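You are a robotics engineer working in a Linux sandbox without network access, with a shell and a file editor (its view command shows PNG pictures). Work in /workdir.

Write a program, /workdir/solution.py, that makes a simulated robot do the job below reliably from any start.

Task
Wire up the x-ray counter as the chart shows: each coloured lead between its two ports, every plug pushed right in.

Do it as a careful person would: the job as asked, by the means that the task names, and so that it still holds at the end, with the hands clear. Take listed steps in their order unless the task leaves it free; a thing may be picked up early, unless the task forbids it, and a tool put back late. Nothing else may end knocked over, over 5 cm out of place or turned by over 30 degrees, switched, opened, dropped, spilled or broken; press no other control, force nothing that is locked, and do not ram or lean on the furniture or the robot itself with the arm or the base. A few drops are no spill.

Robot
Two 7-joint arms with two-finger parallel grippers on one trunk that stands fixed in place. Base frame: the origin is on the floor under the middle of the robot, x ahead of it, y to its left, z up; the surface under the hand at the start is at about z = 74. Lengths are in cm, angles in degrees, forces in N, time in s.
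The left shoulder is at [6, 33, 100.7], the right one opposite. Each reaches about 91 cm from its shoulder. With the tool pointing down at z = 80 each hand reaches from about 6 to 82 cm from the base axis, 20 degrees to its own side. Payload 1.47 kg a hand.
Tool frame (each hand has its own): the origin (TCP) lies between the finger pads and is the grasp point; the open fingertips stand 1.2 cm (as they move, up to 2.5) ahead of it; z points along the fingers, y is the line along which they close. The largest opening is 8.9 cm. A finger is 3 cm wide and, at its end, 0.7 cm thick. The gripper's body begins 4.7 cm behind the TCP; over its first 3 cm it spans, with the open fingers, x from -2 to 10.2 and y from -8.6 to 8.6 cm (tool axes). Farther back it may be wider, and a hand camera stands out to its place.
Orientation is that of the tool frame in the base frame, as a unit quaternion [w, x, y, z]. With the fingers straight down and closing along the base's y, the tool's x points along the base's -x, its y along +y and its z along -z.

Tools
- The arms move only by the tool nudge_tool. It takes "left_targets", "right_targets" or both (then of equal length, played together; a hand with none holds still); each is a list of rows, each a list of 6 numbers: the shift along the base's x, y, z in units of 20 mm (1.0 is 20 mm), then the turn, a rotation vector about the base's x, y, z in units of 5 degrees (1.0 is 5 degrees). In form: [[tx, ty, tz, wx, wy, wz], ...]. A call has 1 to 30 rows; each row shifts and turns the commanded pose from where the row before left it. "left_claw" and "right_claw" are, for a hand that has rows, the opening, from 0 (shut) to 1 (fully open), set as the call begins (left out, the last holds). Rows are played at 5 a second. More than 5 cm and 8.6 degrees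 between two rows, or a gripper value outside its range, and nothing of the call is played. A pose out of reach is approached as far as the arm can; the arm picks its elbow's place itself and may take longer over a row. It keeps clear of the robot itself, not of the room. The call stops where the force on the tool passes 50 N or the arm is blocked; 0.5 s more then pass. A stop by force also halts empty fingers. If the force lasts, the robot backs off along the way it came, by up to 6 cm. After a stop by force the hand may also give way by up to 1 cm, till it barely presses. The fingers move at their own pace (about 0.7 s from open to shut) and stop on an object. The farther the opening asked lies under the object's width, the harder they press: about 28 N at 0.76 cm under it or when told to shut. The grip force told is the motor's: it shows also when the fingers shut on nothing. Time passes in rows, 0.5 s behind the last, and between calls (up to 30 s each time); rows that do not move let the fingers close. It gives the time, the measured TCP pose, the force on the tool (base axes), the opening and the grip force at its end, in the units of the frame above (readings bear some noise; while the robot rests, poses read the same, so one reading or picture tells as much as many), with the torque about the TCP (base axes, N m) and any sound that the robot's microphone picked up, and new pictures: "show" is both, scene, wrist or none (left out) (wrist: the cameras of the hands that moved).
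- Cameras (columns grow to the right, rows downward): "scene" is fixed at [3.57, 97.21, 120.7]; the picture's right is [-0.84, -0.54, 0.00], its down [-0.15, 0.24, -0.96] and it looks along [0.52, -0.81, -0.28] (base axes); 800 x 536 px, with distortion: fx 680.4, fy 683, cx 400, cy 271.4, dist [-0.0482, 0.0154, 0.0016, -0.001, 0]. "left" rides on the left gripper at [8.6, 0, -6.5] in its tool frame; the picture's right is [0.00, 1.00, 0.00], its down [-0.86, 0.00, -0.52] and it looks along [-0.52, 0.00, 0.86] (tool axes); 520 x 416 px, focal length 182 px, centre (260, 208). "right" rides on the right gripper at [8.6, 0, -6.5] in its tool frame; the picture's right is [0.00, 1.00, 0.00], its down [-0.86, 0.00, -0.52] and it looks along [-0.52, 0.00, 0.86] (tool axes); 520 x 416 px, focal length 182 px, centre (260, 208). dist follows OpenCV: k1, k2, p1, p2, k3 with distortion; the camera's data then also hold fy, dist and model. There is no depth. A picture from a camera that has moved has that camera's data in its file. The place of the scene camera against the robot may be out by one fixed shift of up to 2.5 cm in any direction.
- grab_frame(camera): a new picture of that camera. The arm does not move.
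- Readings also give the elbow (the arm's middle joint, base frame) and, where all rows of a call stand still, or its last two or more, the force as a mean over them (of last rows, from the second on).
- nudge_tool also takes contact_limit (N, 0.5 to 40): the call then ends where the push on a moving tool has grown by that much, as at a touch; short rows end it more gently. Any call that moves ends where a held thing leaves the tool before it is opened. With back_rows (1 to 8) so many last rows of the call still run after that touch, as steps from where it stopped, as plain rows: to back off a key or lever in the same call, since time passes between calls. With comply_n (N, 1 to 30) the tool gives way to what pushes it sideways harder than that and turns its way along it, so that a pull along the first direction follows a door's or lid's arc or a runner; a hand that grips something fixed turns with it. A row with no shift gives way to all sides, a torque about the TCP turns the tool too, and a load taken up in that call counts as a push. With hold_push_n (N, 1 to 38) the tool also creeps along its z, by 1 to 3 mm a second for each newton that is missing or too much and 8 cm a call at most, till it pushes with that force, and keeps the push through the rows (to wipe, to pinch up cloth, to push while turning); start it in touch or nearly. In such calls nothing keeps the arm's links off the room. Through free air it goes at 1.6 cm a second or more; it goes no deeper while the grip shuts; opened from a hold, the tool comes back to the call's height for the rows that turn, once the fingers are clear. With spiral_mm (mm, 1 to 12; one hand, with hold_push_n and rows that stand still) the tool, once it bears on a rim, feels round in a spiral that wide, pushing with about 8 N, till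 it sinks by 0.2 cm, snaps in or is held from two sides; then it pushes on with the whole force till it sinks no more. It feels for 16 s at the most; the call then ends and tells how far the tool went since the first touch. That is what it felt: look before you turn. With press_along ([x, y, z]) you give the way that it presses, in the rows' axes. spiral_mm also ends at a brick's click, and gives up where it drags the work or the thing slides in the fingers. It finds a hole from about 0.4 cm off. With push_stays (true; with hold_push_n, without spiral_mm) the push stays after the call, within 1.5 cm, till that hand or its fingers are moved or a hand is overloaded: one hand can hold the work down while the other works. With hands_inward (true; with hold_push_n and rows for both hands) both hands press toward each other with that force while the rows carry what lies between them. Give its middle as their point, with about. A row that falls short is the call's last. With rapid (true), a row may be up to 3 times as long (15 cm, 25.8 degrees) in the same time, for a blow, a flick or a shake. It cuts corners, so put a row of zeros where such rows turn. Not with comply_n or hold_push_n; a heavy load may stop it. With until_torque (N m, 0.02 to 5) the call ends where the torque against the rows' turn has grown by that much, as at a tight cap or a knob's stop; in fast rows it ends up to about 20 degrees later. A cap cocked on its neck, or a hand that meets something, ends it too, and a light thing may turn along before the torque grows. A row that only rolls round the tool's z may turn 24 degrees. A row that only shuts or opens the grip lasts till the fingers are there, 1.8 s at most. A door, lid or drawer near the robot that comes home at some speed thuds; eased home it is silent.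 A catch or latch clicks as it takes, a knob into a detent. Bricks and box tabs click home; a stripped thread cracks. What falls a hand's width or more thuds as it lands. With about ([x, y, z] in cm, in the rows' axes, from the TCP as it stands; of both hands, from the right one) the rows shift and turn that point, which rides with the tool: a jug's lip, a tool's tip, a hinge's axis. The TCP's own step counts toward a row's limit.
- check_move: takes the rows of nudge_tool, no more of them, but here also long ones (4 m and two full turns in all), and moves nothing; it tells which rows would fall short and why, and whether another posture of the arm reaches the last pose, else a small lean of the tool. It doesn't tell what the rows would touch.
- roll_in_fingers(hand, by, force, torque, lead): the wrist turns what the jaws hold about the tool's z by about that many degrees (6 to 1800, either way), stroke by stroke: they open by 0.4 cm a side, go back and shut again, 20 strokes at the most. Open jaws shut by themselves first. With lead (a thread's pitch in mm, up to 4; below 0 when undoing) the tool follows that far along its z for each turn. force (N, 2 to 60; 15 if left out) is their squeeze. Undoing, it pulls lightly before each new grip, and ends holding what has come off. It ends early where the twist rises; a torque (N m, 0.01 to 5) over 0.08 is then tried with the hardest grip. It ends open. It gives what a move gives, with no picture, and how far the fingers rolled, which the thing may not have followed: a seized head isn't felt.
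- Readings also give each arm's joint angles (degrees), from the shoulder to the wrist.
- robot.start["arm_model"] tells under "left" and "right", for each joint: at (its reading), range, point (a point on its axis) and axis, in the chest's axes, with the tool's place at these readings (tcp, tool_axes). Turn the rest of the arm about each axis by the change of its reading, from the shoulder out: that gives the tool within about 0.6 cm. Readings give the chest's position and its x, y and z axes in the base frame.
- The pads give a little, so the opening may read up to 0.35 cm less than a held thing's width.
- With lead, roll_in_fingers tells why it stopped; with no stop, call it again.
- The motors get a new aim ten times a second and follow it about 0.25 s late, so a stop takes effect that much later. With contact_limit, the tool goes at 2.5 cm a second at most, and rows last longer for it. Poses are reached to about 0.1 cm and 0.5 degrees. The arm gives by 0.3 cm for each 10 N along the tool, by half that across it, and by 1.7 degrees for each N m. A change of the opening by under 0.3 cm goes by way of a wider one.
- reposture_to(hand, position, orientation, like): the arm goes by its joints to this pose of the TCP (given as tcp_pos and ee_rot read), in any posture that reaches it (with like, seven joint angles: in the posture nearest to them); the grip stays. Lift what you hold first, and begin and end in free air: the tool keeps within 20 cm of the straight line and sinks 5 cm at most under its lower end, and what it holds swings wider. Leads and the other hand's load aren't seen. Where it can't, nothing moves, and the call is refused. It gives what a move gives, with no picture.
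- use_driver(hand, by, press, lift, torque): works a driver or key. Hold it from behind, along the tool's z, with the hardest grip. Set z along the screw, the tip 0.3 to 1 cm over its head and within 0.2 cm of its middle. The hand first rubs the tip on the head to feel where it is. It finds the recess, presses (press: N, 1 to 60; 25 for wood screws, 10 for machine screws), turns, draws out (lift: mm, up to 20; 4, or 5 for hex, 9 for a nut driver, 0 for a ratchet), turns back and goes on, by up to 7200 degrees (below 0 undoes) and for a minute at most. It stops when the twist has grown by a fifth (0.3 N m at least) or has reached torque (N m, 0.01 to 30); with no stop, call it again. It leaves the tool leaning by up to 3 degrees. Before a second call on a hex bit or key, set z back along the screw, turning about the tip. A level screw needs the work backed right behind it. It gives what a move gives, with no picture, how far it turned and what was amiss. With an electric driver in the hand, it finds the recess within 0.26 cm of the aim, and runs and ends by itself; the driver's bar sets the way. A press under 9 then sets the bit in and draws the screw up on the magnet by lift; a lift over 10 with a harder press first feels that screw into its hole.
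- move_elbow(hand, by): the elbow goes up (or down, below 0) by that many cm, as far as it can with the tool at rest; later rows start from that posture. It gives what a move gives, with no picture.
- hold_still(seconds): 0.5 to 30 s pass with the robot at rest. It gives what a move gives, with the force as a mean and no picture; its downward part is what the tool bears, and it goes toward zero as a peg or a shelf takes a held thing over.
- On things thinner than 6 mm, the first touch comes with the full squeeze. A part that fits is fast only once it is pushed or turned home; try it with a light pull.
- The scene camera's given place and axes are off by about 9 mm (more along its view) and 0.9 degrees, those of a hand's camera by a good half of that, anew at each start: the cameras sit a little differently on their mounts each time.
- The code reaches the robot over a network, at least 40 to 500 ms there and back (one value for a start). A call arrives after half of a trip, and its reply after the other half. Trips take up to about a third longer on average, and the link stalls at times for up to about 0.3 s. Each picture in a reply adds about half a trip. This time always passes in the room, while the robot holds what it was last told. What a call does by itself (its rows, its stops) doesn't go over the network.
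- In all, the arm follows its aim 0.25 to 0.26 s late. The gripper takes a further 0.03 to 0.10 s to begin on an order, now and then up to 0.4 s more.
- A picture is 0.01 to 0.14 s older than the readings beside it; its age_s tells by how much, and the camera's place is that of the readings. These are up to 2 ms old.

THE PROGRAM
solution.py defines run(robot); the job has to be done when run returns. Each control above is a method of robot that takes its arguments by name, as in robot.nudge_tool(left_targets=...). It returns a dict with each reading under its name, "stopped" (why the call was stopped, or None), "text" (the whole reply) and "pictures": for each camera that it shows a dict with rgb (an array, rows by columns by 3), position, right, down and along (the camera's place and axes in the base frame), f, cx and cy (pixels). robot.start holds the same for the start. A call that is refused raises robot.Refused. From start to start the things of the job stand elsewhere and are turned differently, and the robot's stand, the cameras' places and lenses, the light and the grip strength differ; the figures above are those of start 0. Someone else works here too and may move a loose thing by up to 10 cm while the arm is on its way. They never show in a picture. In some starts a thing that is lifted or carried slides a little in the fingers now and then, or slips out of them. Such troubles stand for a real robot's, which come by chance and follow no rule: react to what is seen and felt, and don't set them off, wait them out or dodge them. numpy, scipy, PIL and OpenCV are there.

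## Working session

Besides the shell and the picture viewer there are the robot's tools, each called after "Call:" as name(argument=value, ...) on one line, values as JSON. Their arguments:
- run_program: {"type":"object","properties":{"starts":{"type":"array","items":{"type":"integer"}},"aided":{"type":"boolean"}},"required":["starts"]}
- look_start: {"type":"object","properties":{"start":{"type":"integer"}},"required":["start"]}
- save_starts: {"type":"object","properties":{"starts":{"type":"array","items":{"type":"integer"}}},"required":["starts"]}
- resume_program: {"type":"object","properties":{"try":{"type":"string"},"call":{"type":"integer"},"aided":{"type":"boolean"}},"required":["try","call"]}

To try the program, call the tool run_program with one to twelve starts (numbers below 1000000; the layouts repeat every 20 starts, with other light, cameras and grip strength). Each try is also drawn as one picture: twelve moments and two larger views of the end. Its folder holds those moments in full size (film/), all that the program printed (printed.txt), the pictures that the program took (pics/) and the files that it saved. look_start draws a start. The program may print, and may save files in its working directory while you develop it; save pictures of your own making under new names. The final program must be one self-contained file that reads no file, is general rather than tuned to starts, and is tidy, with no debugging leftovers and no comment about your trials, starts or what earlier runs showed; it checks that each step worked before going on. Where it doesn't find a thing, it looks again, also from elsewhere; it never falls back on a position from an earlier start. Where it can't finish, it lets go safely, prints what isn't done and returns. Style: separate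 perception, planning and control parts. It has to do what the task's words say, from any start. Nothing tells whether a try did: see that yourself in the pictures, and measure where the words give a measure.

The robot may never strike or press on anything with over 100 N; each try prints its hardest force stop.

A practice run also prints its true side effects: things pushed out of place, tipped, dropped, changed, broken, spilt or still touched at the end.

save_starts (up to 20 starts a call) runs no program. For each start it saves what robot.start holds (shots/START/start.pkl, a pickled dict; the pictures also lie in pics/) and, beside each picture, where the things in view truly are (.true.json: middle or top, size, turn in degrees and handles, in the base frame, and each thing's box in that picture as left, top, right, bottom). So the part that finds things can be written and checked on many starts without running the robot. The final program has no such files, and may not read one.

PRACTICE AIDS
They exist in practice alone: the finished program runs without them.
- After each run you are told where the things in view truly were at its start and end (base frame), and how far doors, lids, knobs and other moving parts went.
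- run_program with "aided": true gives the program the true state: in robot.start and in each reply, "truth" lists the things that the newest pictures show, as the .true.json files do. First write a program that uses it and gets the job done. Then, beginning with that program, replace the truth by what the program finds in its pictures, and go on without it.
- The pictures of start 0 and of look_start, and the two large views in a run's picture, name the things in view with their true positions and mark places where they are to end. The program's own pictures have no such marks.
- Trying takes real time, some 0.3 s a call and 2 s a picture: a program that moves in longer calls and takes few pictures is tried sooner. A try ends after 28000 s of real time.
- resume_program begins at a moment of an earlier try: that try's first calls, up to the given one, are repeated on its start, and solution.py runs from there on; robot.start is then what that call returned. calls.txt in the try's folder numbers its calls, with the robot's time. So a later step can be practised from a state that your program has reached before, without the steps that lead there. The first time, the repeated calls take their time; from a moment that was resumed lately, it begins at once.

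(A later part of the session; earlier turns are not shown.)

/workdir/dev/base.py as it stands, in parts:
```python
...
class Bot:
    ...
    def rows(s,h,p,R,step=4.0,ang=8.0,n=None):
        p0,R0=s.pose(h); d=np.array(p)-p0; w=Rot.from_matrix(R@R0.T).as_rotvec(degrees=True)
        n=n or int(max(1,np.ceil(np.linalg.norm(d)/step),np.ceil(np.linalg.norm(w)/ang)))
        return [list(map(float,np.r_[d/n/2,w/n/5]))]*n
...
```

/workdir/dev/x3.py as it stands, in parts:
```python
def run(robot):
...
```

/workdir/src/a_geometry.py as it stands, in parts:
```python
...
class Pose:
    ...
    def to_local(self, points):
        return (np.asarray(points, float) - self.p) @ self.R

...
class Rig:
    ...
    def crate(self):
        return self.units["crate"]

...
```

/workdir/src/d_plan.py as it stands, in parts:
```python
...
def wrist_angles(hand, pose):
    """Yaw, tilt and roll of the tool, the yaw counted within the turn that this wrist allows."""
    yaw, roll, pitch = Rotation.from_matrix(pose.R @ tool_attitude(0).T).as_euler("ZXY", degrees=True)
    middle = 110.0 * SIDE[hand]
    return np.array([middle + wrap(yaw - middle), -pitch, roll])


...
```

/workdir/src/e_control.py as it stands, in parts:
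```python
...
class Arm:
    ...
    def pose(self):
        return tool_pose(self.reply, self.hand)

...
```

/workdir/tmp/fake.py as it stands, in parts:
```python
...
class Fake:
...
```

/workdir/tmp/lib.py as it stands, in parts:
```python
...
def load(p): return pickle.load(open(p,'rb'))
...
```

```bash
cd /workdir; cat dev/tail.py; echo ------; cat dev/x2.py; echo ------; cat tmp/lib.py; echo ------; cat tmp/fake.py; echo -----; cat tmp/t_show.py tmp/t_show2.py
```

```text
import pickle as _pk, time as _time
np.set_printoptions(precision=2, suppress=True, linewidth=200)
_S = {'n': 0, 'job': None}
def _note(*a):
    with open('log.txt', 'a') as f: print(*a, file=f)
def _loc(arm, pose):
    l = arm.rig.crate.inverse() @ pose
    return f"({l.p[0]:.2f},{l.p[1]:.2f},{l.p[2]:.2f}) y{l.yaw:.0f} p{l.pitch:.1f}"
def _save(name, reply, arm=None):
    d = dict(reply); d['pictures'] = {c: {**p, 'rgb': cv2.imencode('.png', np.asarray(p['rgb']))[1]} for c, p in reply.get('pictures', {}).items()}
    if arm is not None and arm.rig is not None:
        d['dbg'] = dict(hand=arm.hand, error=arm.eye.error, neutral=arm.eye.neutral, mount=(arm.eye.mount.p, arm.eye.mount.R),
                        rig={k: (u.p, u.R) for k, u in arm.rig.units.items()}, seated=dict(_S['job'].progress.gaps),
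                        load=arm.load and (arm.load[0], arm.load[1].setback, arm.load[1].height, arm.load[1].tilt))
    _pk.dump(d, open(name + '.pkl', 'wb'))
_play = Arm.play
def _play2(self, rows, opening=None, look=False, **o):
    r = _play(self, rows, opening, look, **o); l = self.reply; h = self.hand; _S['n'] += 1
    ex = [x[:230].replace('the force on the tool changed by as much as was asked', 'TOUCH') for x in l['text'].split('\n') if not x.startswith(('left_', 'right_', 'clock', 'chest', 'left joints', 'right joints', 'stops so far', 'hardest press'))]
    ex = [x[:x.index('TOUCH') + 5] if 'TOUCH' in x else x for x in ex]
    tag = ''
    if l.get('pictures'): tag = f"PIC {_S['n']:03d}"; _save(f"v{_S['n']:03d}", l, self)
    a = wrist_angles(h, self.pose); p = self.rig.crate.to_local(self.pose.p) if self.rig else self.pose.p
    _note(f"  {_S['n']:3d} t{l['clock']:6.1f} {h[0]} n{len(rows):2d} p{p} a{np.round(a,1)} F{np.round(self.force,1)} w{self.opening:.2f} g{l[h+'_gripper_force']:.0f} ey{l[h+'_elbow'][1]:.0f}", {k: v for k, v in o.items() if k != 'press_along'} or '', tag, ex or '')
    if l.get('pictures') and 'truth' in l and self.load:
        T = [t for t in l['truth'] if t['name'] == self.load[0] + ' plug']
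        if T:
            P = self.pose @ self.load[1].plug_in_tool; c = P.to_outer([PIN_LENGTH[self.load[0]] / 2 - 2, 0, 0])
            t = min(T, key=lambda t: np.linalg.norm(t['centre'] - c))
            _note('        truth-believed', t['centre'] - c, 'tilt', t['tilt'], 'believed pitch', round(P.pitch, 1))
    return r
Arm.play = _play2
def _trace(owner, name, show, before=None):
    f = getattr(owner, name) if not isinstance(owner, dict) else owner[name]
    def g(*a, **k):
        if before: _note('=====', name, before(*a, **k))
        try: r = f(*a, **k)
        except Hitch as e:
            _note('!!', name, 'HITCH', e); raise
        m = show and show(r, *a, **k)
        if m: _note('#', name, m)
        return r
    if isinstance(owner, dict): owner[name] = g
    else: setattr(owner, name, g)
_G = globals()
def _arm(v): return _S['job'].arms[v.eye.hand]
def _truth(arm, colour, pose):
    T = [t for t in arm.reply.get('truth', []) if t['name'] == colour + ' plug']
    if not T: return ''
    c = pose.to_outer([PIN_LENGTH[colour] / 2 - 2, 0, 0]); t = min(T, key=lambda t: np.linalg.norm(t['centre'] - c))
    return f" T{t['centre'] - c} tilt {t['tilt']}"
_fo = fit_outline
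def fit_outline(*a, **k):
    _S['fit'] = _fo(*a, **k); return _S['fit']
def _held(r, v, c, grip):
    G = Grip.between(v.tool, _S['fit'][0]); px = v.project(barrel_middle(_S['fit'][0]))[1] - v.project(barrel_middle(v.tool @ grip.plug_in_tool))[1]
    return f"{r} d {G.setback-grip.setback:.2f} {G.height-grip.height:.2f} {G.tilt-grip.tilt:.1f} px {px:.1f} agree {_S['fit'][1][0]:.2f}"
_trace(_G, 'calibrate', lambda r, eye, *a: f"{eye.hand} {eye.error} miss {r[1]:.2f} {r[0].crate.p} {r[0].crate.yaw:.2f} n {len(a[1][-1][1])}")
_trace(_G, 'find_loose_plugs', lambda r, v, rig, c, *a: r and c + ' ' + '; '.join(f"{_loc(_arm(v), p)}" for p in r))
_trace(_G, 'fit_plug', lambda r, vs, c, g, flat: len(vs) > 1 and f"{c} flat={flat} {_loc(_arm(vs[0]), r[0])} {np.array(r[1])}" + _truth(_arm(vs[0]), c, r[0]))
_trace(_G, 'plan_grasp', lambda r, *a, **k: f"open {r.opening} sb {r.grip.setback:.2f} h {r.grip.height:.2f} tilt {r.grip.tilt:.1f} bite {r.grip.bite:.2f} roll {wrist_angles('left', r.tool)[2]:.0f} cost {r.cost:.2f}" if r else 'none')
_trace(_G, 'sits_as_gripped', _held)
_trace(_G, 'port_shift', lambda r, v, rig, port, *a: f"{port} {r}")
_trace(_G, 'read_chart', lambda r, *a: f"{r}")
_trace(_G, 'find_unit', lambda r, v, ports, guess: f"{len(ports)} " + (f"{guess.to_local(r[0].p)} {r[0].yaw - guess.yaw:.1f}" if r else 'none'))
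_trace(_G, 'plan_resting_place', lambda r, rig, v, *a: _loc(_arm(v), r))
_trace(_G, 'plug_gap', lambda r, v, c, s: (r is not None or _S['fit'][1][0] > 0.4) and f"{c} y{_arm(v).rig.y_of(s):.0f} gap {r if r is None else round(r, 2)} agree {_S['fit'][1][0]:.2f}" + _truth(_arm(v), c, s))
_trace(Job, 'connect', None, lambda job, e: f"{e.colour} {e.port} {e.hand} y{e.plug_y:.1f}")
_trace(Job, 'drag', None, lambda job, e, s: f"{e.colour} {e.hand} {s:.1f}")
_trace(Job, 'press_home', None, lambda job, port: port)
for _n in ('search', 'recover', 'withdraw'): _trace(Job, _n, None, lambda job: '')
_init = Job.__init__
def _init2(self, robot):
    _init(self, robot); _S['job'] = self
Job.__init__ = _init2
_run = run
def run(robot):
    t0 = _time.time()
    _run(robot)
    print('sim', max(a.reply['clock'] for a in _S['job'].arms.values()), 'real', round(_time.time() - t0), 'grip', _S.get('grip'))
_trace(Job, 'pick_up', lambda r, job, arm, *a: _S.update(grip=arm.reply[arm.hand + '_gripper_force']))
------


_F = {'on': False, 'done': set(), 'port': None}
def _once(kind, *ports):
    if _F['on'] and _F['port'] in ports and (kind, _F['port']) not in _F['done']:
        _F['done'].add((kind, _F['port'])); _note('*** FAULT', kind, _F['port']); return True
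_lu = Job.line_up_with_port
def _lu2(self, arm, port):
    _F['port'] = port
    if _once('slid', 'AMPLIFIER IN'):
        self.descend(arm, plugging_pose(arm.rig.port(port), arm.load[1], 3.0)); raise Hitch('injected slide')
    if _once('drop', 'AMPLIFIER OUT', 'DETECTOR SIGNAL'):
        g = plugging_pose(arm.rig.port(port), arm.load[1], 3.0)
        self.travel(arm, rise_pose(self.room(arm), g, arm.points)); arm.set_opening(2.5); arm.set_opening(0.0); raise Hitch('injected drop')
    s = _lu(self, arm, port)
    for ports, d in ((('ANALYSER IN',), 0.5 * UP), (('HV SUPPLY OUT',), -0.5 * UP)):
        if _once('aim', *ports):
            s = s.shifted(d); arm.line_up(plugging_pose(s, arm.load[1], PIN_LENGTH[arm.load[0]] + 0.6), s.axis)
    return s
Job.line_up_with_port = _lu2
_push = Arm.push
def _push2(self, way, force, **o):
    if _once('weak', 'ANALYSER OUT', 'DETECTOR HV', 'COUNTER IN'): force = 3.0
    return _push(self, way, force, **o)
Arm.push = _push2
_run2 = run
def run(robot):
    _F['on'] = round(robot.start['left_tcp_pos'][0], 2) in (36.4, 38.87, 36.41)
    print('faults', _F['on'])
    _run2(robot)
------
import pickle,sys,json,time,glob,os
for _n in ['a_geometry','b_sockets','c_plugs','c2_chart','d_plan','e_control']:
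    if os.path.exists(f'/workdir/src/{_n}.py'): exec(compile(open(f'/workdir/src/{_n}.py').read(),f'/workdir/src/{_n}.py','exec'))
np.set_printoptions(precision=2,suppress=True,linewidth=200)
def load(p): return pickle.load(open(p,'rb'))
def draw_plug(im,view,plug,z=1,col=(255,255,255)):
    for f,r in [((COLLAR_END,.7),(BARREL_END,.7)),((BARREL_END,.4),(BOOT_END,.28))]:
        pts=np.vstack([np.c_[np.full(len(RING),-s),rad*RING] for s,rad in (f,r)])
        px=np.clip((view.project(plug.to_outer(pts))+.5)*z-.5,-3000,3000)
        cv2.polylines(im,[cv2.convexHull(np.round(px*16).astype(np.int32))],True,col,1,cv2.LINE_AA,4)
def bgr(view,z=1): return cv2.resize(view.rgb[:,:,::-1].astype(np.uint8),None,fx=z,fy=z,interpolation=cv2.INTER_CUBIC)
def sheet(ims,cols,name='tmp/a.png'):
    ims=list(ims)
    while len(ims)%cols: ims.append(ims[0]*0)
    cv2.imwrite(name,np.vstack([np.hstack(ims[i:i+cols]) for i in range(0,len(ims),cols)]))
def calib007(s,h):
    d=load(f'shots/{s}/start.pkl'); eye=Eye(d,h); g=find_board([View(Eye(d,h),d) for h in HANDS])
    V=[View(eye,load(f'runs/007_start{s}/{h}{i}.pkl')) for i in range(4)]
    m=match_ports(V[0],'crate',g,4); m2=match_ports(V[0],'detector',m[0]@level_pose(0,30,0,0),4)
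    rig=Rig({'crate':m[0],'detector':m2[0]}); S=[(V[0],{**m[1],**m2[1]})]
    for v in V[1:]:
        S.append((v,track_ports(v,rig,PORTS,1.2))); rig,e=calibrate(eye,rig,S)
    eye.neutral=board_chroma(V[0],rig.crate)
    return eye,rig
def loadv(p):
    d=load(p)
    for c in d['pictures']: d['pictures'][c]['rgb']=cv2.imdecode(d['pictures'][c]['rgb'],1)
    if 'dbg' not in d: return d,None,None,None
    g=d['dbg']; eye=Eye(d,g['hand']); eye.mount=Pose(*g['mount']); eye.error=g['error']; eye.neutral=g['neutral']
    rig=Rig({k:Pose(*v) for k,v in g['rig'].items()})
    return d,ColourView(eye,d),rig,g
------
exec(open('/workdir/tmp/lib.py').read())
W={"red": ["DETECTOR HV", "HV SUPPLY OUT"], "green": ["DETECTOR SIGNAL", "AMPLIFIER IN"], "blue": ["ANALYSER IN", "AMPLIFIER OUT"], "yellow": ["ANALYSER OUT", "COUNTER IN"]}
class Refused(Exception): pass
class Fake:
    Refused=Refused
    def __init__(s,n,seed=0,chaos=0.0):
        s.start=load(f'shots/{n}/start.pkl'); s.rng=np.random.default_rng(seed); s.chaos=chaos
        T=json.load(open(glob.glob(f'shots/{n}/pics/*scene.true.json')[0])); T=T if isinstance(T,list) else T['things']
        c=[t for t in T if t['name']=='module crate'][0]; yaw=wrap(c['yaw']+90) if 'yaw' in c else 0
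        crate=level_pose(*c['centre'][:2],74.8,yaw)@level_pose(-7,0,0,0)
        s.rig=Rig({'crate':crate,'detector':crate@level_pose(0,30,0,0)})
        s.plugs={}
        for col,x,a,b in (('blue',-6.05,-16.7,22.7),('red',-9.8,-5.8,37.8),('yellow',-13.45,-13.7,25.8),('green',-17.2,-22.2,40.3)):
            s.plugs[col,0]=crate@level_pose(x,a,.7,-90); s.plugs[col,1]=crate@level_pose(x,b,.7,90)
        s.seated={}; s.held={h:None for h in HANDS}
        s.L={h:Linkage(s.start,h) for h in HANDS}; s.q={h:np.array(s.start[h+'_joint angles']) for h in HANDS}
        s.pose={h:s.L[h].chain(s.q[h])[0] for h in HANDS}; s.w={h:8.87 for h in HANDS}; s.t=0; s.swings=0; s.log=[]; s.ext={h:[] for h in HANDS}; s.near=99
    def reply(s,text='',stopped=None):
        r={'text':text,'stopped':stopped,'clock':s.t,'pictures':{}}
        for h in HANDS:
            x,y,z,w=Rotation.from_matrix(s.pose[h].R).as_quat()
            r.update({h+'_tcp_pos':s.pose[h].p.tolist(),h+'_ee_rot':[w,x,y,z],h+'_gripper_width':s.w[h],h+'_ft_force':[0,0,0],h+'_joint angles':s.q[h].tolist()})
        return r
    def record(s,h):
        _,P,_=s.L[h].chain(s.q[h]); s.ext[h].append(np.r_[s.q[h],SIDE[h]*P[3,1],P[3,2],np.linalg.norm(P[5]-P[0]),s.L[h].strain(s.q[h]),s.t])
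        o=other_hand(h); Q=s.L[o].chain(s.q[o])[1]
        def seg(P,T): return np.vstack([np.linspace(P[3],P[5],6),np.linspace(P[5],T.p,5),T.to_outer([[10,0,-8]])])
        s.near=min(s.near,np.linalg.norm(seg(P,s.pose[h])[:,None]-seg(Q,s.pose[o]),axis=-1).min())
    def reposture_to(s,hand,position,orientation,like):
        s.q[hand]=s.L[hand].solve(np.array(like),s.pose[hand]); s.t+=1.3; s.swings+=1; s.record(hand); s.log.append(f'{s.t:.0f} swing {hand} {np.round(like)}'); return s.reply()
    def nudge_tool(s,show='none',**k):
        h='left' if 'left_targets' in k else 'right'; rows=k[h+'_targets']; text=''
        assert 1<=len(rows)<=30
        if h+'_claw' in k:
            w=k[h+'_claw']*8.87
            if w<1.3 and not s.held[h]:
                for key,p in s.plugs.items():
                    if key not in s.seated and np.linalg.norm(s.pose[h].to_local(p.p)[1])<.6 and np.linalg.norm(s.pose[h].p-p.p)<4.5:
                        s.held[h]=(key,s.pose[h].inverse()@p,p)
            if w>1.6 and s.held[h]:
                key,_,orig=s.held[h]; s.held[h]=None; p=s.plugs[key]; oth=(key[0],1-key[1])
                port=[x for x in PORTS if np.linalg.norm(s.rig.port(x).p-p.p)<1.0]
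                if not port: s.plugs[key]=p=level_pose(*p.p[:2],75.5,p.yaw)
                if port:
                    s.seated[key]=port[0]
                    if oth not in s.seated and s.chaos:
                        l=s.rig.crate.inverse()@s.plugs[oth]; r=s.rng.normal(size=3)*s.chaos
                        s.plugs[oth]=s.rig.crate@level_pose(np.clip(l.p[0]+3*r[0],-24,-3),l.p[1]+3*r[1],.7,l.yaw+20*r[2])
                elif oth not in s.seated: s.plugs[oth]=s.plugs[oth].shifted(s.rig.crate.R[:,1]*((p.p-orig.p)@s.rig.crate.R[:,1]))
            s.w[h]=1.4 if s.held[h] else w
        for r in rows:
            assert np.linalg.norm(r[:3])*2<=5 and np.linalg.norm(r[3:])*5<=8.6,r
            s.pose[h]=Pose(s.pose[h].p+2*np.array(r[:3]),Rotation.from_rotvec(5*np.array(r[3:]),degrees=True).as_matrix()@s.pose[h].R)
            if np.abs(r).max()>0: s.q[h]=s.L[h].solve(s.q[h],s.pose[h]); s.record(h)
            s.t+=.2
        s.t+=.9
        if s.held[h]: s.plugs[s.held[h][0]]=s.pose[h]@s.held[h][1]
        if 'hold_push_n' in k: text='heard: snap'
        return s.reply(text)
class View:
    def __init__(s,eye,reply): s.eye=eye; s.tool=tool_pose(reply,eye.hand); s.rgb=None
    def camera(s): return s.tool@s.eye.mount
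    def sees(s,p):
        l=s.camera().to_local(p); return l[2]>1 and abs(l[0]/l[2])<1.35 and abs(l[1]/l[2])<1.08
ColourView=View
F=None
find_board=lambda v:F.rig.crate
find_unit=lambda v,ports,g:(F.rig.units[PORTS[ports[0]][0]],dict.fromkeys(ports))
track_ports=lambda *a,**k:dict.fromkeys(PORTS)
calibrate=lambda eye,rig,s:(rig,0.0)
board_chroma=lambda *a:0
read_chart=lambda rgb:W
find_loose_plugs=lambda v,rig,c,seated:[p.shifted(0) for k,p in F.plugs.items() if k[0]==c and k not in F.seated and v.sees(p.p)]
fit_loose_plug=lambda vs,c,flat,floor:flat
sits_as_gripped=lambda *a:True
port_shift=lambda *a:np.zeros(3)
shows_port=lambda v,s:v.sees(s.p)
plug_gap=lambda v,c,s:0.0 if any(np.linalg.norm(F.rig.port(p).p-s.p)<.5 for p in F.seated.values()) else None
lead_cover=lambda *a,**k:0.0
find_cable=lambda v,rig,c:[level_pose(*p.to_outer([-k,0,0])[:2],75.0,p.yaw) for key,p in F.plugs.items() if key[0]==c and key not in F.seated for k in range(5,14)]
def _tr(name):
    f=getattr(Job,name)
    def g(job,*a):
        def sh(x):
            if isinstance(x,Errand): return f'{x.colour} {x.port} {x.hand} ({x.plug_x:.1f},{x.plug_y:.1f},{x.plug.yaw:.0f})'
            return '' if isinstance(x,Arm) else str(x)
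        F.log.append(f'{F.t:.0f} {name} '+' '.join(map(sh,a))); return f(job,*a)
    setattr(Job,name,g)
for _n in ('connect','drag','haul','search','recover','put_down','press_home','look_over'): _tr(_n)
_pg=plan_grasp
def plan_grasp(*a):
    r=_pg(*a); F.log.append('     grasp '+(f'o{r.opening} tilt {r.grip.tilt:.0f} bite {r.grip.bite:.2f} a{np.round(wrist_angles(a[0].hand,r.tool))}' if r else 'none')); return r
if __name__=='__main__':
    chaos=float(os.environ.get('CHAOS',0))
    for n in map(int,sys.argv[1:]):
        F=Fake(n%20,n,chaos); t=time.time(); print('==',n,F.rig.crate.p,round(F.rig.crate.yaw,1)); run(F)
        print(f'  sim {F.t:.0f} cpu {time.time()-t:.0f} swings {F.swings} near {F.near:.0f}')
        for h in HANDS:
            E=np.array(F.ext[h]); E=E[E[:,-1]>12]; print('  ',h[0],'min',np.round(E.min(0)[:-1]).astype(int),'max',np.round(E.max(0)[:-1]).astype(int),'at',round(E[E[:,-2].argmax(),-1]))
        if os.environ.get('V'): print('\n'.join(F.log))
-----
exec(open('/workdir/tmp/lib.py').read())
run=sys.argv[1]; ims=[]
z=float(os.environ.get('Z',1.5))
for n in sys.argv[2:]:
    d,v,rig,g=loadv(f'runs/{run}/v{int(n):03d}.pkl')
    if v is None:
        c=list(d['pictures'])[0]; im=cv2.resize(d['pictures'][c]['rgb'][:,:,::-1].copy(),None,fx=z,fy=z)
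    else: im=bgr(v,z)
    im=np.ascontiguousarray(im); cv2.putText(im,n,(5,20),0,0.7,(255,255,255),2); ims.append(im)
sheet(ims,int(os.environ.get('C',2)))
exec(open('/workdir/tmp/lib.py').read())
ims=[]
z=float(os.environ.get('Z',1.0))
for a in sys.argv[1:]:
    run,n=a.split(':')
    d=load(f'runs/{run}/v{int(n):03d}.pkl'); c=list(d['pictures'])[0]
    im=d['pictures'][c]['rgb']
    if im.ndim<3: im=cv2.imdecode(im,1)
    im=cv2.resize(im[:,:,::-1].copy(),None,fx=z,fy=z,interpolation=cv2.INTER_CUBIC)
    im=np.ascontiguousarray(im[:int(float(os.environ.get('H',1))*im.shape[0])]); cv2.putText(im,a,(5,20),0,0.6,(255,255,255),2); ims.append(im)
sheet(ims,int(os.environ.get('C',3)))
```

```bash
cd /workdir; (V=1 python tmp/fake.py 9 > tmp/f9.txt 2>&1 &) ; V=1 python tmp/fake.py 18 > tmp/f18.txt 2>&1; sleep 5; cat tmp/f9.txt tmp/f18.txt
```

```text
== 9 [53.4   2.28 74.8 ] 1.0
Done: all four leads are right in their ports.
  sim 556 cpu 42 swings 24 near 19
   l min [-105  -34 -113  106  -86   12 -173   18  125   23  -11] max [107  28 137 163  25  75 -31  48 130  49   3] at 363
   r min [ -46  -37   -1   55  -62   25 -166   19  115   23   -9] max [ 45  55  86 163  33  95  -7  35 130  62   0] at 248
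16 swing right [  20.   13.   23.  105.  -13.   57. -132.]
34 search 
34 look_over  20.0 -12.0
37 look_over  -2.0 -12.0
43 drag red DETECTOR HV left (-9.8,37.8,91) 17.0
     grasp o2.5 tilt 16 bite 0.63 a[91. 16.  0.]
51 swing left [  39.   18.  -59.  123.   21.   49. -121.]
     grasp o2.5 tilt 16 bite 0.63 a[91. 16.  0.]
61 put_down  54.800000000000004
70 look_over  33.0
76 drag green DETECTOR SIGNAL left (-17.2,40.3,91) 11.0
     grasp o2.5 tilt 16 bite 0.63 a[91. 16.  0.]
     grasp o2.5 tilt 16 bite 0.63 a[91. 16.  0.]
92 put_down  51.3
101 look_over  20.049999999999997
107 drag blue ANALYSER IN left (-6.1,22.7,91) 8.0
     grasp o2.0 tilt 16 bite 0.48 a[91. 16. -5.]
     grasp o2.0 tilt 16 bite 0.48 a[91. 16. -5.]
123 put_down  30.7
132 look_over  10.999999999999998
138 connect green AMPLIFIER IN right (-17.2,-11.2,-89)
     grasp o2.5 tilt 16 bite 0.63 a[-89.  16.   0.]
     grasp o2.5 tilt 16 bite 0.63 a[-89.  16.   0.]
176 look_over  -0.5750000000000002
179 connect blue AMPLIFIER OUT right (-6.1,-8.7,-89)
180 swing right [  -5.   34.   56.   86.  -20.   81. -129.]
     grasp o2.0 tilt 16 bite 0.28 a[-89.  16.  12.]
     grasp o2.0 tilt 16 bite 0.28 a[-89.  16.  12.]
197 put_down  -8.699999982193214
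205 look_over  -8.699999982193214
209 swing right [ -6.  28.  55. 112. -36.  69. -25.]
210 swing right [ 12.  21.  33. 113. -25.  64. -32.]
214 connect blue AMPLIFIER OUT right (-7.5,-8.7,-89)
     grasp o2.5 tilt 16 bite 0.63 a[-89.  16.   0.]
     grasp o2.5 tilt 16 bite 0.63 a[-89.  16.   0.]
250 look_over  -2.6750000000000007
251 swing right [ -11.   19.   48.  125.  -41.   35. -115.]
254 connect yellow COUNTER IN right (-13.4,-13.7,-89)
     grasp o2.5 tilt 16 bite 0.63 a[-89.  16.   0.]
261 swing right [-11. -34.  42. 160.  29.  51. -84.]
     grasp o2.5 tilt 16 bite 0.63 a[-89.  16.   0.]
290 look_over  -4.825
293 connect yellow ANALYSER OUT left (-13.4,25.8,91)
     grasp o2.5 tilt 16 bite 0.63 a[91. 16.  0.]
     grasp o2.5 tilt 16 bite 0.63 a[91. 16.  0.]
329 look_over  9.575
332 connect blue ANALYSER IN left (-7.0,30.7,91)
     grasp o2.5 tilt 16 bite 0.63 a[91. 16.  0.]
     grasp o2.5 tilt 16 bite 0.63 a[91. 16.  0.]
354 swing left [-75.  -8.  85. 139. -11.  46. -71.]
371 look_over  11.675
372 swing left [ -94.  -14.  125.  133.    6.   25. -150.]
373 swing left [ -80.  -23.  112.  132.   25.   28. -164.]
376 connect red HV SUPPLY OUT right (-9.8,11.2,-89)
     grasp o2.5 tilt 6 bite 0.63 a[-89.   6.   0.]
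     grasp o2.5 tilt 6 bite 0.63 a[-89.   6.   0.]
395 put_down  11.200000018194471
405 look_over  11.200000018194471
410 connect red HV SUPPLY OUT right (-10.0,11.2,-39)
     grasp o2.5 tilt 16 bite 0.63 a[-39.  16.   0.]
     grasp o2.5 tilt 16 bite 0.63 a[-39.  16.   0.]
444 look_over  6.875
448 connect red DETECTOR HV left (-10.0,54.8,91)
449 swing right [  12.   42.   48.   70.  -22.   86. -125.]
     grasp o2.5 tilt 16 bite 0.66 a[91. 16.  0.]
     grasp o2.5 tilt 16 bite 0.66 a[91. 16.  0.]
470 swing left [-57.  -2.  31. 142. -23.  35. -96.]
471 swing left [-34.  -2.   9. 142. -25.  36. -95.]
473 swing left [-11.  -2. -14. 142. -26.  36. -94.]
493 look_over  22.35
495 connect green DETECTOR SIGNAL left (-17.0,51.3,91)
     grasp o2.5 tilt 16 bite 0.66 a[91. 16.  0.]
     grasp o2.5 tilt 16 bite 0.66 a[91. 16.  0.]
514 swing left [ 20. -23. -46. 155. -47.  45. -78.]
532 look_over  24.65
534 look_over  22.0
535 swing left [  70.    0.  -64.  117.    2.   73. -169.]
536 swing left [  48.    0.  -41.  117.    2.   73. -169.]
538 swing left [  25.    0.  -19.  117.    2.   73. -169.]
539 swing left [   2.    0.    4.  117.    2.   73. -169.]
540 swing left [ -20.    0.   27.  117.    2.   73. -169.]
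542 swing left [ -43.    0.   49.  117.    2.   73. -169.]
543 swing left [ -65.    0.   72.  117.    2.   73. -168.]
545 look_over  -2.0
546 swing left [ -40.    2.   52.  115.    1.   73. -168.]
547 swing left [ -18.    1.   29.  115.    1.   73. -168.]
== 18 [ 43.9 -12.   74.8] 0.0
Trying again: the right arm cannot go that way.
Letting go: the right arm cannot go that way.
Trying again: the right arm cannot go that way.
Letting go: the right arm cannot go that way.
Trying again: the right arm cannot go that way.
Letting go: the right arm cannot go that way.
Trying again: the right arm cannot go that way.
Letting go: the right arm cannot go that way.
Trying again: the right arm cannot go that way.
Letting go: the right arm cannot go that way.
Trying again: the right arm cannot go that way.
Letting go: the right arm cannot go that way.
Trying again: the right arm cannot go that way.
Letting go: the right arm cannot go that way.
Trying again: the right arm cannot go that way.
Letting go: the right arm cannot go that way.
Trying again: the right arm cannot go that way.
Letting go: the right arm cannot go that way.
Trying again: the right arm cannot go that way.
Letting go: the right arm cannot go that way.
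Trying again: the right arm cannot go that way.
Letting go: the right arm cannot go that way.
Trying again: the right arm cannot go that way.
Letting go: the right arm cannot go that way.
Trying again: the right arm cannot go that way.
Letting go: the right arm cannot go that way.
Trying again: the right arm cannot go that way.
Letting go: the right arm cannot go that way.
Trying again: the right arm cannot go that way.
Letting go: the right arm cannot go that way.
Trying again: the right arm cannot go that way.
Letting go: the right arm cannot go that way.
Trying again: the right arm cannot go that way.
Letting go: the right arm cannot go that way.
Trying again: the right arm cannot go that way.
Letting go: the right arm cannot go that way.
Trying again: the right arm cannot go that way.
Letting go: the right arm cannot go that way.
Trying again: the right arm cannot go that way.
Letting go: the right arm cannot go that way.
Trying again: the right arm cannot go that way.
Letting go: the right arm cannot go that way.
Trying again: the right arm cannot go that way.
Letting go: the right arm cannot go that way.
Trying again: the right arm cannot go that way.
Letting go: the right arm cannot go that way.
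Trying again: the right arm cannot go that way.
Letting go: the right arm cannot go that way.
Trying again: the right arm cannot go that way.
Letting go: the right arm cannot go that way.
Trying again: the right arm cannot go that way.
Letting go: the right arm cannot go that way.
Trying again: the right arm cannot go that way.
Letting go: the right arm cannot go that way.
Trying again: the right arm cannot go that way.
Letting go: the right arm cannot go that way.
Trying again: the right arm cannot go that way.
Letting go: the right arm cannot go that way.
Trying again: the right arm cannot go that way.
Letting go: the right arm cannot go that way.
Trying again: the right arm cannot go that way.
Letting go: the right arm cannot go that way.
Trying again: the right arm cannot go that way.
Letting go: the right arm cannot go that way.
Trying again: the right arm cannot go that way.
Letting go: the right arm cannot go that way.
Trying again: the right arm cannot go that way.
Letting go: the right arm cannot go that way.
Trying again: the right arm cannot go that way.
Letting go: the right arm cannot go that way.
Trying again: the right arm cannot go that way.
Letting go: the right arm cannot go that way.
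Trying again: the right arm cannot go that way.
Letting go: the right arm cannot go that way.
Trying again: the right arm cannot go that way.
Letting go: the right arm cannot go that way.
Trying again: the right arm cannot go that way.
Letting go: the right arm cannot go that way.
Trying again: the right arm cannot go that way.
Letting go: the right arm cannot go that way.
Trying again: the right arm cannot go that way.
Letting go: the right arm cannot go that way.
Trying again: the right arm cannot go that way.
Letting go: the right arm cannot go that way.
Trying again: the right arm cannot go that way.
Letting go: the right arm cannot go that way.
Trying again: the right arm cannot go that way.
Letting go: the right arm cannot go that way.
Trying again: the right arm cannot go that way.
Letting go: the right arm cannot go that way.
Trying again: the right arm cannot go that way.
Letting go: the right arm cannot go that way.
Trying again: the right arm cannot go that way.
Letting go: the right arm cannot go that way.
Trying again: the right arm cannot go that way.
Letting go: the right arm cannot go that way.
Trying again: the right arm cannot go that way.
Letting go: the right arm cannot go that way.
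Trying again: the right arm cannot go that way.
Letting go: the right arm cannot go that way.
Trying again: the right arm cannot go that way.
Letting go: the right arm cannot go that way.
Trying again: the right arm cannot go that way.
Letting go: the right arm cannot go that way.
Trying again: the right arm cannot go that way.
Letting go: the right arm cannot go that way.
Trying again: the right arm cannot go that way.
Letting go: the right arm cannot go that way.
Trying again: the right arm cannot go that way.
Letting go: the right arm cannot go that way.
Trying again: the right arm cannot go that way.
Letting go: the right arm cannot go that way.
Trying again: the right arm cannot go that way.
Letting go: the right arm cannot go that way.
Trying again: the right arm cannot go that way.
Letting go: the right arm cannot go that way.
Trying again: the right arm cannot go that way.
Letting go: the right arm cannot go that way.
Trying again: the right arm cannot go that way.
Letting go: the right arm cannot go that way.
Trying again: the right arm cannot go that way.
Letting go: the right arm cannot go that way.
Trying again: the right arm cannot go that way.
Letting go: the right arm cannot go that way.
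Trying again: the right arm cannot go that way.
Letting go: the right arm cannot go that way.
Trying again: the right arm cannot go that way.
Letting go: the right arm cannot go that way.
Trying again: the right arm cannot go that way.
Letting go: the right arm cannot go that way.
The right hand is not parked: the right arm cannot go that way.
Not done: the red lead is not right in DETECTOR HV.
Not done: the red lead is not right in HV SUPPLY OUT.
Not done: the green lead is not right in DETECTOR SIGNAL.
Not done: the blue lead is not right in ANALYSER IN.
Not done: the blue lead is not right in AMPLIFIER OUT.
Not done: the yellow lead is not right in ANALYSER OUT.
Not done: the yellow lead is not right in COUNTER IN.
  sim 293 cpu 53 swings 3 near 29
   l min [   0  -53  -30  108  -65   25 -156   25  122   16  -11] max [ 55  13  17 176   8  75 -27  44 130  48   0] at 103
   r min [-134  -54    1  125  -38   13 -157   22  122   17   -8] max [ 10  13 169 174  23  72 -27  35 130  41   6] at 206
4 swing right [  54.  -36.  -29.  116.  -16.   96. -151.]
5 swing right [  30.  -31.  -14.  117.   -7.   93. -162.]
7 swing right [   6.  -29.    3.  117.    1.   93. -171.]
36 search 
36 look_over  20.0 -12.0
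39 look_over  -2.0 -12.0
44 drag red DETECTOR HV left (-9.8,37.8,90) 17.0
     grasp o2.5 tilt 16 bite 0.63 a[90. 16.  0.]
     grasp o2.5 tilt 16 bite 0.63 a[90. 16.  0.]
62 put_down  54.8
71 look_over  33.0
78 drag green DETECTOR SIGNAL left (-17.2,40.3,90) 12.0
     grasp o2.5 tilt 16 bite 0.63 a[90. 16.  0.]
     grasp o2.5 tilt 16 bite 0.63 a[90. 16.  0.]
94 put_down  52.3
103 look_over  21.049999999999997
109 drag blue ANALYSER IN left (-6.0,22.7,90) 8.0
     grasp o2.0 tilt 16 bite 0.48 a[90. 16. -5.]
     grasp o2.0 tilt 16 bite 0.48 a[90. 16. -5.]
125 put_down  30.7
134 look_over  11.0
140 connect green AMPLIFIER IN right (-17.2,-10.2,-90)
     grasp o2.5 tilt 16 bite 0.63 a[-90.  16.   0.]
     grasp o2.5 tilt 16 bite 0.63 a[-90.  16.   0.]
177 look_over  -0.5750000000000002
180 connect blue AMPLIFIER OUT right (-6.0,-8.7,-90)
     grasp o2.0 tilt 16 bite 0.28 a[-90.  16.  12.]
     grasp o2.0 tilt 16 bite 0.28 a[-90.  16.  12.]
197 put_down  -8.699997484385968
205 look_over  -8.699997484385968
207 recover 
208 search 
208 look_over  20.0 -12.0
208 recover 
210 search 
210 look_over  20.0 -12.0
210 recover 
211 search 
211 look_over  20.0 -12.0
211 recover 
212 search 
212 look_over  20.0 -12.0
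212 recover 
214 search 
214 look_over  20.0 -12.0
214 recover 
215 search 
215 look_over  20.0 -12.0
215 recover 
216 search 
216 look_over  20.0 -12.0
216 recover 
217 search 
217 look_over  20.0 -12.0
217 recover 
219 search 
219 look_over  20.0 -12.0
219 recover 
220 search 
220 look_over  20.0 -12.0
220 recover 
221 search 
221 look_over  20.0 -12.0
221 recover 
223 search 
223 look_over  20.0 -12.0
223 recover 
224 search 
224 look_over  20.0 -12.0
224 recover 
225 search 
225 look_over  20.0 -12.0
225 recover 
227 search 
227 look_over  20.0 -12.0
227 recover 
228 search 
228 look_over  20.0 -12.0
228 recover 
229 search 
229 look_over  20.0 -12.0
229 recover 
230 search 
230 look_over  20.0 -12.0
230 recover 
232 search 
232 look_over  20.0 -12.0
232 recover 
233 search 
233 look_over  20.0 -12.0
233 recover 
234 search 
234 look_over  20.0 -12.0
234 recover 
236 search 
236 look_over  20.0 -12.0
236 recover 
237 search 
237 look_over  20.0 -12.0
237 recover 
238 search 
238 look_over  20.0 -12.0
238 recover 
240 search 
240 look_over  20.0 -12.0
240 recover 
241 search 
241 look_over  20.0 -12.0
241 recover 
242 search 
242 look_over  20.0 -12.0
242 recover 
243 search 
243 look_over  20.0 -12.0
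243 recover 
245 search 
245 look_over  20.0 -12.0
245 recover 
246 search 
246 look_over  20.0 -12.0
246 recover 
247 search 
247 look_over  20.0 -12.0
247 recover 
249 search 
249 look_over  20.0 -12.0
249 recover 
250 search 
250 look_over  20.0 -12.0
250 recover 
251 search 
251 look_over  20.0 -12.0
251 recover 
253 search 
253 look_over  20.0 -12.0
253 recover 
254 search 
254 look_over  20.0 -12.0
254 recover 
255 search 
255 look_over  20.0 -12.0
255 recover 
256 search 
256 look_over  20.0 -12.0
256 recover 
258 search 
258 look_over  20.0 -12.0
258 recover 
259 search 
259 look_over  20.0 -12.0
259 recover 
260 search 
260 look_over  20.0 -12.0
260 recover 
262 search 
262 look_over  20.0 -12.0
262 recover 
263 search 
263 look_over  20.0 -12.0
263 recover 
264 search 
264 look_over  20.0 -12.0
264 recover 
266 search 
266 look_over  20.0 -12.0
266 recover 
267 search 
267 look_over  20.0 -12.0
267 recover 
268 search 
268 look_over  20.0 -12.0
268 recover 
269 search 
269 look_over  20.0 -12.0
269 recover 
271 search 
271 look_over  20.0 -12.0
271 recover 
272 search 
272 look_over  20.0 -12.0
272 recover 
273 search 
273 look_over  20.0 -12.0
273 recover 
275 search 
275 look_over  20.0 -12.0
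275 recover 
276 search 
276 look_over  20.0 -12.0
276 recover 
277 search 
277 look_over  20.0 -12.0
277 recover 
279 search 
279 look_over  20.0 -12.0
279 recover 
280 search 
280 look_over  20.0 -12.0
280 recover 
281 search 
281 look_over  20.0 -12.0
281 recover 
282 search 
282 look_over  20.0 -12.0
282 recover 
284 search 
284 look_over  20.0 -12.0
284 recover 
285 search 
285 look_over  20.0 -12.0
285 recover 
286 search 
286 look_over  20.0 -12.0
286 recover 
288 search 
288 look_over  20.0 -12.0
288 recover 
289 search 
289 look_over  20.0 -12.0
289 recover 
290 search 
290 look_over  20.0 -12.0
290 recover 
```

```bash
cd /workdir; cat > tmp/f2.py <<'EOF'
src=open('/workdir/tmp/fake.py').read().split("if __name__")[0]; exec(src)
MOST_STEPS=int(os.environ.get('STEPS',7))
n=int(sys.argv[1]); h=sys.argv[2]; t0,t1=map(float,sys.argv[3:5])
F=Fake(n%20,n,0); rec=F.record; rows=[]
def record(hh):
    rec(hh)
    if hh==h and t0<F.t<t1: rows.append((F.t,F.rig.crate.to_local(F.pose[h].p),wrist_angles(h,F.pose[h]),F.ext[h][-1]))
F.record=record
run(F)
for t,p,a,e in rows[::int(os.environ.get('E',2))]: print(f'{t:.1f}',np.round(p),np.round(a),np.round(e[:7]).astype(int),np.round(e[7:-1],1))
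print(F.L[h].limits.T)
EOF
python tmp/f2.py 18 right 170 210 | grep -v -e again -e Letting -e "Not done"
```

```text
The right hand is not parked: the right arm cannot go that way.
175.1 [-3. -2.  8.] [ 0. 16.  0.] [  -9   -7   39  155  -12   17 -138] [ 29.8 130.3  27.   -5.2]
175.5 [-3. -2.  9.] [ 0. 16.  0.] [  -5  -11   37  155   -5   20 -143] [ 29.7 130.3  26.7  -5.3]
177.2 [-5. -2. 13.] [0. 9. 0.] [   3  -17   31  151    6   36 -152] [ 30.5 130.   28.8  -4.5]
177.6 [-8. -1. 18.] [ 0. -4.  0.] [   5  -19   26  140   12   61 -156] [ 31.1 129.9  34.2  -3.9]
178.2 [-7. -1. 21.] [  0. -10.   0.] [   4  -13   25  130   11   72 -156] [ 30.9 130.3  39.   -4.1]
180.1 [-5. -2. 20.] [-7. -9.  0.] [   2  -11   24  129   10   69 -152] [ 30.9 130.4  39.3  -4.1]
180.5 [-6. -4. 19.] [-21.  -8.   0.] [   0  -16   23  136   13   65 -143] [ 30.9 130.2  36.   -4.1]
180.9 [-7. -6. 17.] [-35.  -6.   0.] [  -2  -20   23  143   15   60 -134] [ 30.8 129.9  32.9  -4.2]
181.3 [-7. -9. 16.] [-48.  -5.   0.] [  -5  -24   23  149   16   57 -124] [ 30.4 129.5  30.   -4.6]
181.7 [ -8. -11.  14.] [-62.  -3.   0.] [  -7  -27   24  154   17   53 -114] [ 29.7 129.   27.4  -5.3]
182.1 [ -9. -13.  13.] [-76.  -2.   0.] [ -11  -29   25  158   18   50 -104] [ 28.9 128.5  25.2  -6.1]
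182.5 [-10. -16.  11.] [-90.  -0.  -0.] [-14 -31  27 162  19  48 -93] [ 27.9 128.2  23.3  -7.1]
184.6 [-11. -16.  11.] [-90.  -0.   0.] [-14 -32  27 163  19  48 -94] [ 27.8 127.9  22.9  -7.2]
185.0 [-17. -16.  11.] [-90.  -0.   0.] [ -7 -50  25 172  23  58 -93] [ 28.4 123.   17.9  -2.4]
186.9 [-12. -11.  11.] [-90.   8.   6.] [-10 -38  42 165  21  46 -78] [ 26.9 126.1  21.8  -6.2]
187.3 [-7. -6. 10.] [-90.  16.  12.] [-25 -29  64 154   9  40 -60] [ 23.6 127.5  27.3  -4.6]
187.9 [-7. -6.  6.] [-90.  16.  12.] [-37 -22  77 156   4  30 -53] [ 22.8 128.2  26.3  -3.3]
189.8 [-7. -6.  4.] [-90.  16.  12.] [-47 -20  86 156   1  27 -50] [ 22.3 128.3  26.4  -2.4]
191.5 [-7. -6.  4.] [-90.  16.  12.] [-50 -20  89 156   0  26 -50] [ 22.  128.3  26.5  -2.1]
191.9 [-7. -6.  3.] [-90.  16.  12.] [-53 -20  92 156   0  25 -49] [ 21.7 128.2  26.5  -1.8]
194.9 [-7. -6.  4.] [-90.  16.  12.] [-49 -20  87 156   0  26 -50] [ 22.2 128.3  26.4  -2.3]
196.6 [-7. -6.  7.] [-90.  16.  12.] [-34 -22  73 155   3  32 -53] [ 23.4 128.4  26.6  -3.7]
197.0 [-7. -6. 10.] [-90.  16.  12.] [-25 -27  63 154   6  40 -58] [ 24.1 127.9  27.4  -4.7]
198.7 [-8. -6. 10.] [-90.  16.   4.] [-26 -23  61 150   6  47 -61] [ 24.9 128.7  29.5  -4.9]
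199.3 [-8. -6.  9.] [-90.  16.   0.] [-31 -16  66 148   1  47 -58] [ 25.8 129.5  30.3  -4.4]
199.7 [-8. -6.  5.] [-90.  16.   0.] [-52   2  84 148 -23  42 -39] [ 30.9 130.   30.4  -2.6]
201.4 [-8. -6.  4.] [-90.  16.   0.] [-47   9  78 147 -33  45 -32] [ 33.6 129.5  30.8  -1.4]
201.8 [-8. -6.  4.] [-90.  16.   0.] [-43  11  75 147 -35  45 -29] [ 34.1 129.2  30.9  -0.9]
202.2 [-8. -6.  3.] [-90.  16.   0.] [-41  13  72 147 -38  45 -27] [ 34.5 128.9  31.   -0.5]
205.2 [-8. -6.  7.] [-90.  16.   0.] [-134    6  168  149  -21   47  -40] [ 32.3 130.4  29.6   5.8]
205.6 [-10.  -6.  10.] [-90.  16.   0.] [-134   11  169  148  -19   54  -42] [ 34.2 130.4  30.1   5.9]
[[-175. -116. -175.   -3. -175.  -95. -175.]
 [ 175.  118.  175.  181.  175.  178.  175.]]
```

```bash
cd /workdir; cat tmp/t_wall.py | head -40; python - <<'EOF'
exec(open('/workdir/tmp/lib.py').read())
for n in range(20):
    d=load(f'shots/{n}/start.pkl')
    T=json.load(open(glob.glob(f'shots/{n}/pics/*scene.true.json')[0])); T=T if isinstance(T,list) else T['things']
    c=[t for t in T if t['name']=='module crate'][0]
    print(n,np.round(c['centre'],1),d['right_elbow'],d['right_joint angles'],d['left_elbow'])
EOF
grep -n "forearm" runs/009_start5/log.txt | cut -c1-260 | head -12
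```

```text
exec(open('/workdir/tmp/lib.py').read())
ims=[]
for s in (9,5,17,6,7,18):
    d=load(f'shots/{s}/start.pkl'); V=[View(Eye(d,h),d) for h in HANDS]; g=find_board(V)
    x,y=np.meshgrid(np.arange(-45,25,0.2),np.arange(-60,80,0.2),indexing='ij')
    P=g.to_outer(np.stack([x,y,0*x-0.8],-1))
    a=V[1].sample(V[1].rgb,P,(0,0,0)); b=V[0].sample(V[0].rgb,P,(0,0,0))
    im=np.where((y<8)[...,None],a,b)[::-1,::-1,::-1].astype(np.uint8).copy()
    for yy in (-46,-40,60,70): c=int((80-yy)/0.2); cv2.line(im,(c,0),(c,40),(0,0,255),1); cv2.line(im,(c,200),(c,230),(0,0,255),1)
    for xx in (-25,-30): r=int((25-xx)/0.2); cv2.line(im,(300,r),(400,r),(0,0,255),1)
    cv2.putText(im,str(s),(5,20),0,0.7,(0,255,255),2); ims.append(im)
sheet(ims,2)
0 [56.  -7.3 82.8] [2.71, -41.61, 128.84] [57.4, -27.8, -20.4, 119.5, -9.4, 86.8, -140.3] [5.28, 42.73, 128.76]
1 [55.2 -7.5 82.8] [4.53, -44.27, 128.14] [69.5, -31.1, -27.3, 109.6, -13.9, 98.3, -136.4] [5.05, 39.83, 129.62]
2 [50.9 -7.  82.8] [4.65, -43.11, 128.67] [69.0, -28.8, -27.5, 112.4, -12.9, 93.5, -136.4] [5.04, 43.72, 128.53]
3 [55.9 -7.  82.8] [3.29, -40.53, 129.37] [56.9, -24.3, -19.4, 118.9, -7.9, 84.2, -140.1] [5.37, 45.48, 127.53]
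4 [ 60.9 -12.   82.8] [5.07, -42.59, 128.84] [69.7, -27.6, -27.5, 107.8, -12.4, 96.9, -136.7] [2.98, 37.86, 129.61]
5 [55.9 -2.  82.8] [5.76, -36.37, 130.15] [56.6, -16.1, -17.7, 97.0, -4.9, 98.4, -141.1] [7.33, 51.71, 123.77]
6 [50.9 -7.  82.8] [2.79, -40.87, 129.08] [56.5, -26.2, -19.2, 114.2, -8.3, 90.6, -141.0] [5.37, 42.16, 128.77]
7 [53.  -7.  82.8] [4.25, -38.66, 130.14] [56.5, -20.6, -18.2, 115.4, -6.3, 84.3, -139.9] [2.27, 39.32, 129.5]
8 [55.4 -7.  82.8] [4.81, -43.84, 128.34] [69.9, -30.0, -27.3, 106.0, -13.5, 100.9, -136.8] [4.65, 39.82, 129.6]
9 [60.4  2.4 82.8] [5.42, -34.85, 130.69] [48.1, -13.5, -9.7, 100.5, -2.3, 92.8, -141.4] [-0.1, 45.22, 127.21]
10 [50.9 -7.  82.8] [4.56, -38.45, 130.01] [58.3, -20.6, -19.4, 106.1, -6.7, 93.3, -140.4] [5.58, 40.3, 129.54]
11 [60.7 -7.7 82.8] [2.32, -42.17, 128.86] [56.9, -28.6, -20.2, 119.6, -9.5, 87.5, -140.6] [2.87, 37.74, 130.12]
12 [50.9 -7.  82.8] [3.16, -41.42, 129.25] [58.2, -26.2, -20.7, 119.1, -9.0, 85.7, -139.9] [4.83, 36.52, 130.11]
13 [ 55.9 -12.   82.8] [1.37, -47.71, 126.19] [63.9, -39.9, -24.2, 117.5, -15.5, 99.5, -137.7] [3.17, 35.99, 130.17]
14 [50.8 -7.5 82.8] [5.12, -38.82, 129.76] [60.8, -20.1, -21.2, 101.3, -7.2, 97.5, -140.2] [5.87, 43.92, 128.33]
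15 [50.9 -7.  82.8] [5.28, -40.42, 129.5] [65.8, -23.3, -24.9, 102.8, -9.7, 98.4, -138.7] [2.8, 37.75, 129.87]
16 [60.4 -2.5 82.8] [4.74, -37.02, 130.08] [53.6, -17.5, -15.0, 109.1, -4.5, 87.9, -140.6] [3.57, 45.71, 127.59]
17 [55.9 -2.  82.8] [6.1, -32.75, 130.3] [35.0, -9.6, 1.9, 90.4, 0.3, 99.2, -143.1] [1.27, 41.43, 128.64]
18 [ 50.9 -12.   82.8] [5.26, -51.15, 124.29] [76.9, -45.1, -38.7, 114.8, -26.9, 101.8, -138.6] [4.53, 36.76, 130.25]
19 [55.9 -2.  82.8] [4.69, -36.09, 130.2] [49.3, -15.9, -11.0, 110.5, -3.0, 85.2, -141.0] [1.78, 40.73, 129.14]
11:    6 t  19.7 r n10 p[-14.12 -23.39  22.58] a[-26.6   0.9   0.7] F[ 0.  -0.3 -0.7] w2.49 g0 ey-42   ['the right forearm leant on something, up to 20 N', 'stopped in row 9 (right hand): the arm was blocked (forearm on something outside); the commanded pose i
157:   78 t 242.9 r n 6 p[-28.61 -30.3   10.72] a[-93.7   2.   -2. ] F[ -0.6 -32.4  -7.9] w2.49 g0 ey-43  PIC 078 ['the right forearm leant on something, up to 259 N', 'stopped in row 5 (right hand): the arm was blocked; the commanded pose is now the measured 
161:   79 t 244.1 r n17 p[-28.57 -30.25  10.71] a[-93.8   1.9  -1.6] F[-0.4 -0.2 -0.8] w2.49 g0 ey-43  PIC 079 ['the right forearm leant on something, up to 56 N', 'stopped in row 2 (right hand): the arm was blocked (forearm on something outside); the commande
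162:   80 t 245.2 r n 2 p[-28.58 -30.25  10.7 ] a[-93.8   1.9  -1.6] F[0.2 0.2 0. ] w2.49 g0 ey-43   ['the right forearm leant on something, up to 35 N']
164:   81 t 246.2 r n17 p[-28.54 -30.2   10.64] a[-94.    1.6  -1.8] F[-0.5  0.6  0.6] w2.49 g0 ey-43  PIC 081 ['the right forearm leant on something, up to 49 N', 'stopped in row 2 (right hand): the arm was blocked (forearm on something outside); the commande
165:!! search HITCH the right hand was stopped: stopped in row 2 (right hand): the arm was blocked (forearm on something outside); the commanded pose is now the measured one
167:   82 t 247.3 r n17 p[-28.59 -30.22  10.62] a[-94.2   1.7  -1.9] F[0.5 0.1 0.7] w2.49 g0 ey-43  PIC 082 ['the right forearm leant on something, up to 47 N', 'stopped in row 2 (right hand): the arm was blocked (forearm on something outside); the commanded p
168:   83 t 248.6 r n 2 p[-28.59 -30.19  10.63] a[-94.3   1.7  -1.9] F[-0.1  0.3 -0.1] w2.49 g0 ey-43   ['the right forearm leant on something, up to 29 N']
170:   84 t 249.5 r n17 p[-28.58 -30.25  10.61] a[-94.3   1.8  -2. ] F[-0.3  0.1 -0.4] w2.49 g0 ey-43  PIC 084 ['the right forearm leant on something, up to 40 N', 'stopped in row 2 (right hand): the arm was blocked (forearm on something outside); the commande
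171:!! search HITCH the right hand was stopped: stopped in row 2 (right hand): the arm was blocked (forearm on something outside); the commanded pose is now the measured one
173:   85 t 250.6 r n17 p[-28.51 -30.16  10.61] a[-94.5   1.6  -1.8] F[0.5 0.1 0.1] w2.49 g0 ey-43  PIC 085 ['the right forearm leant on something, up to 48 N', 'stopped in row 2 (right hand): the arm was blocked (forearm on something outside); the commanded p
174:   86 t 251.8 r n 2 p[-28.52 -30.16  10.61] a[-94.5   1.8  -1.8] F[-0.   0.2 -0. ] w2.49 g0 ey-43   ['the right forearm leant on something, up to 17 N']
```

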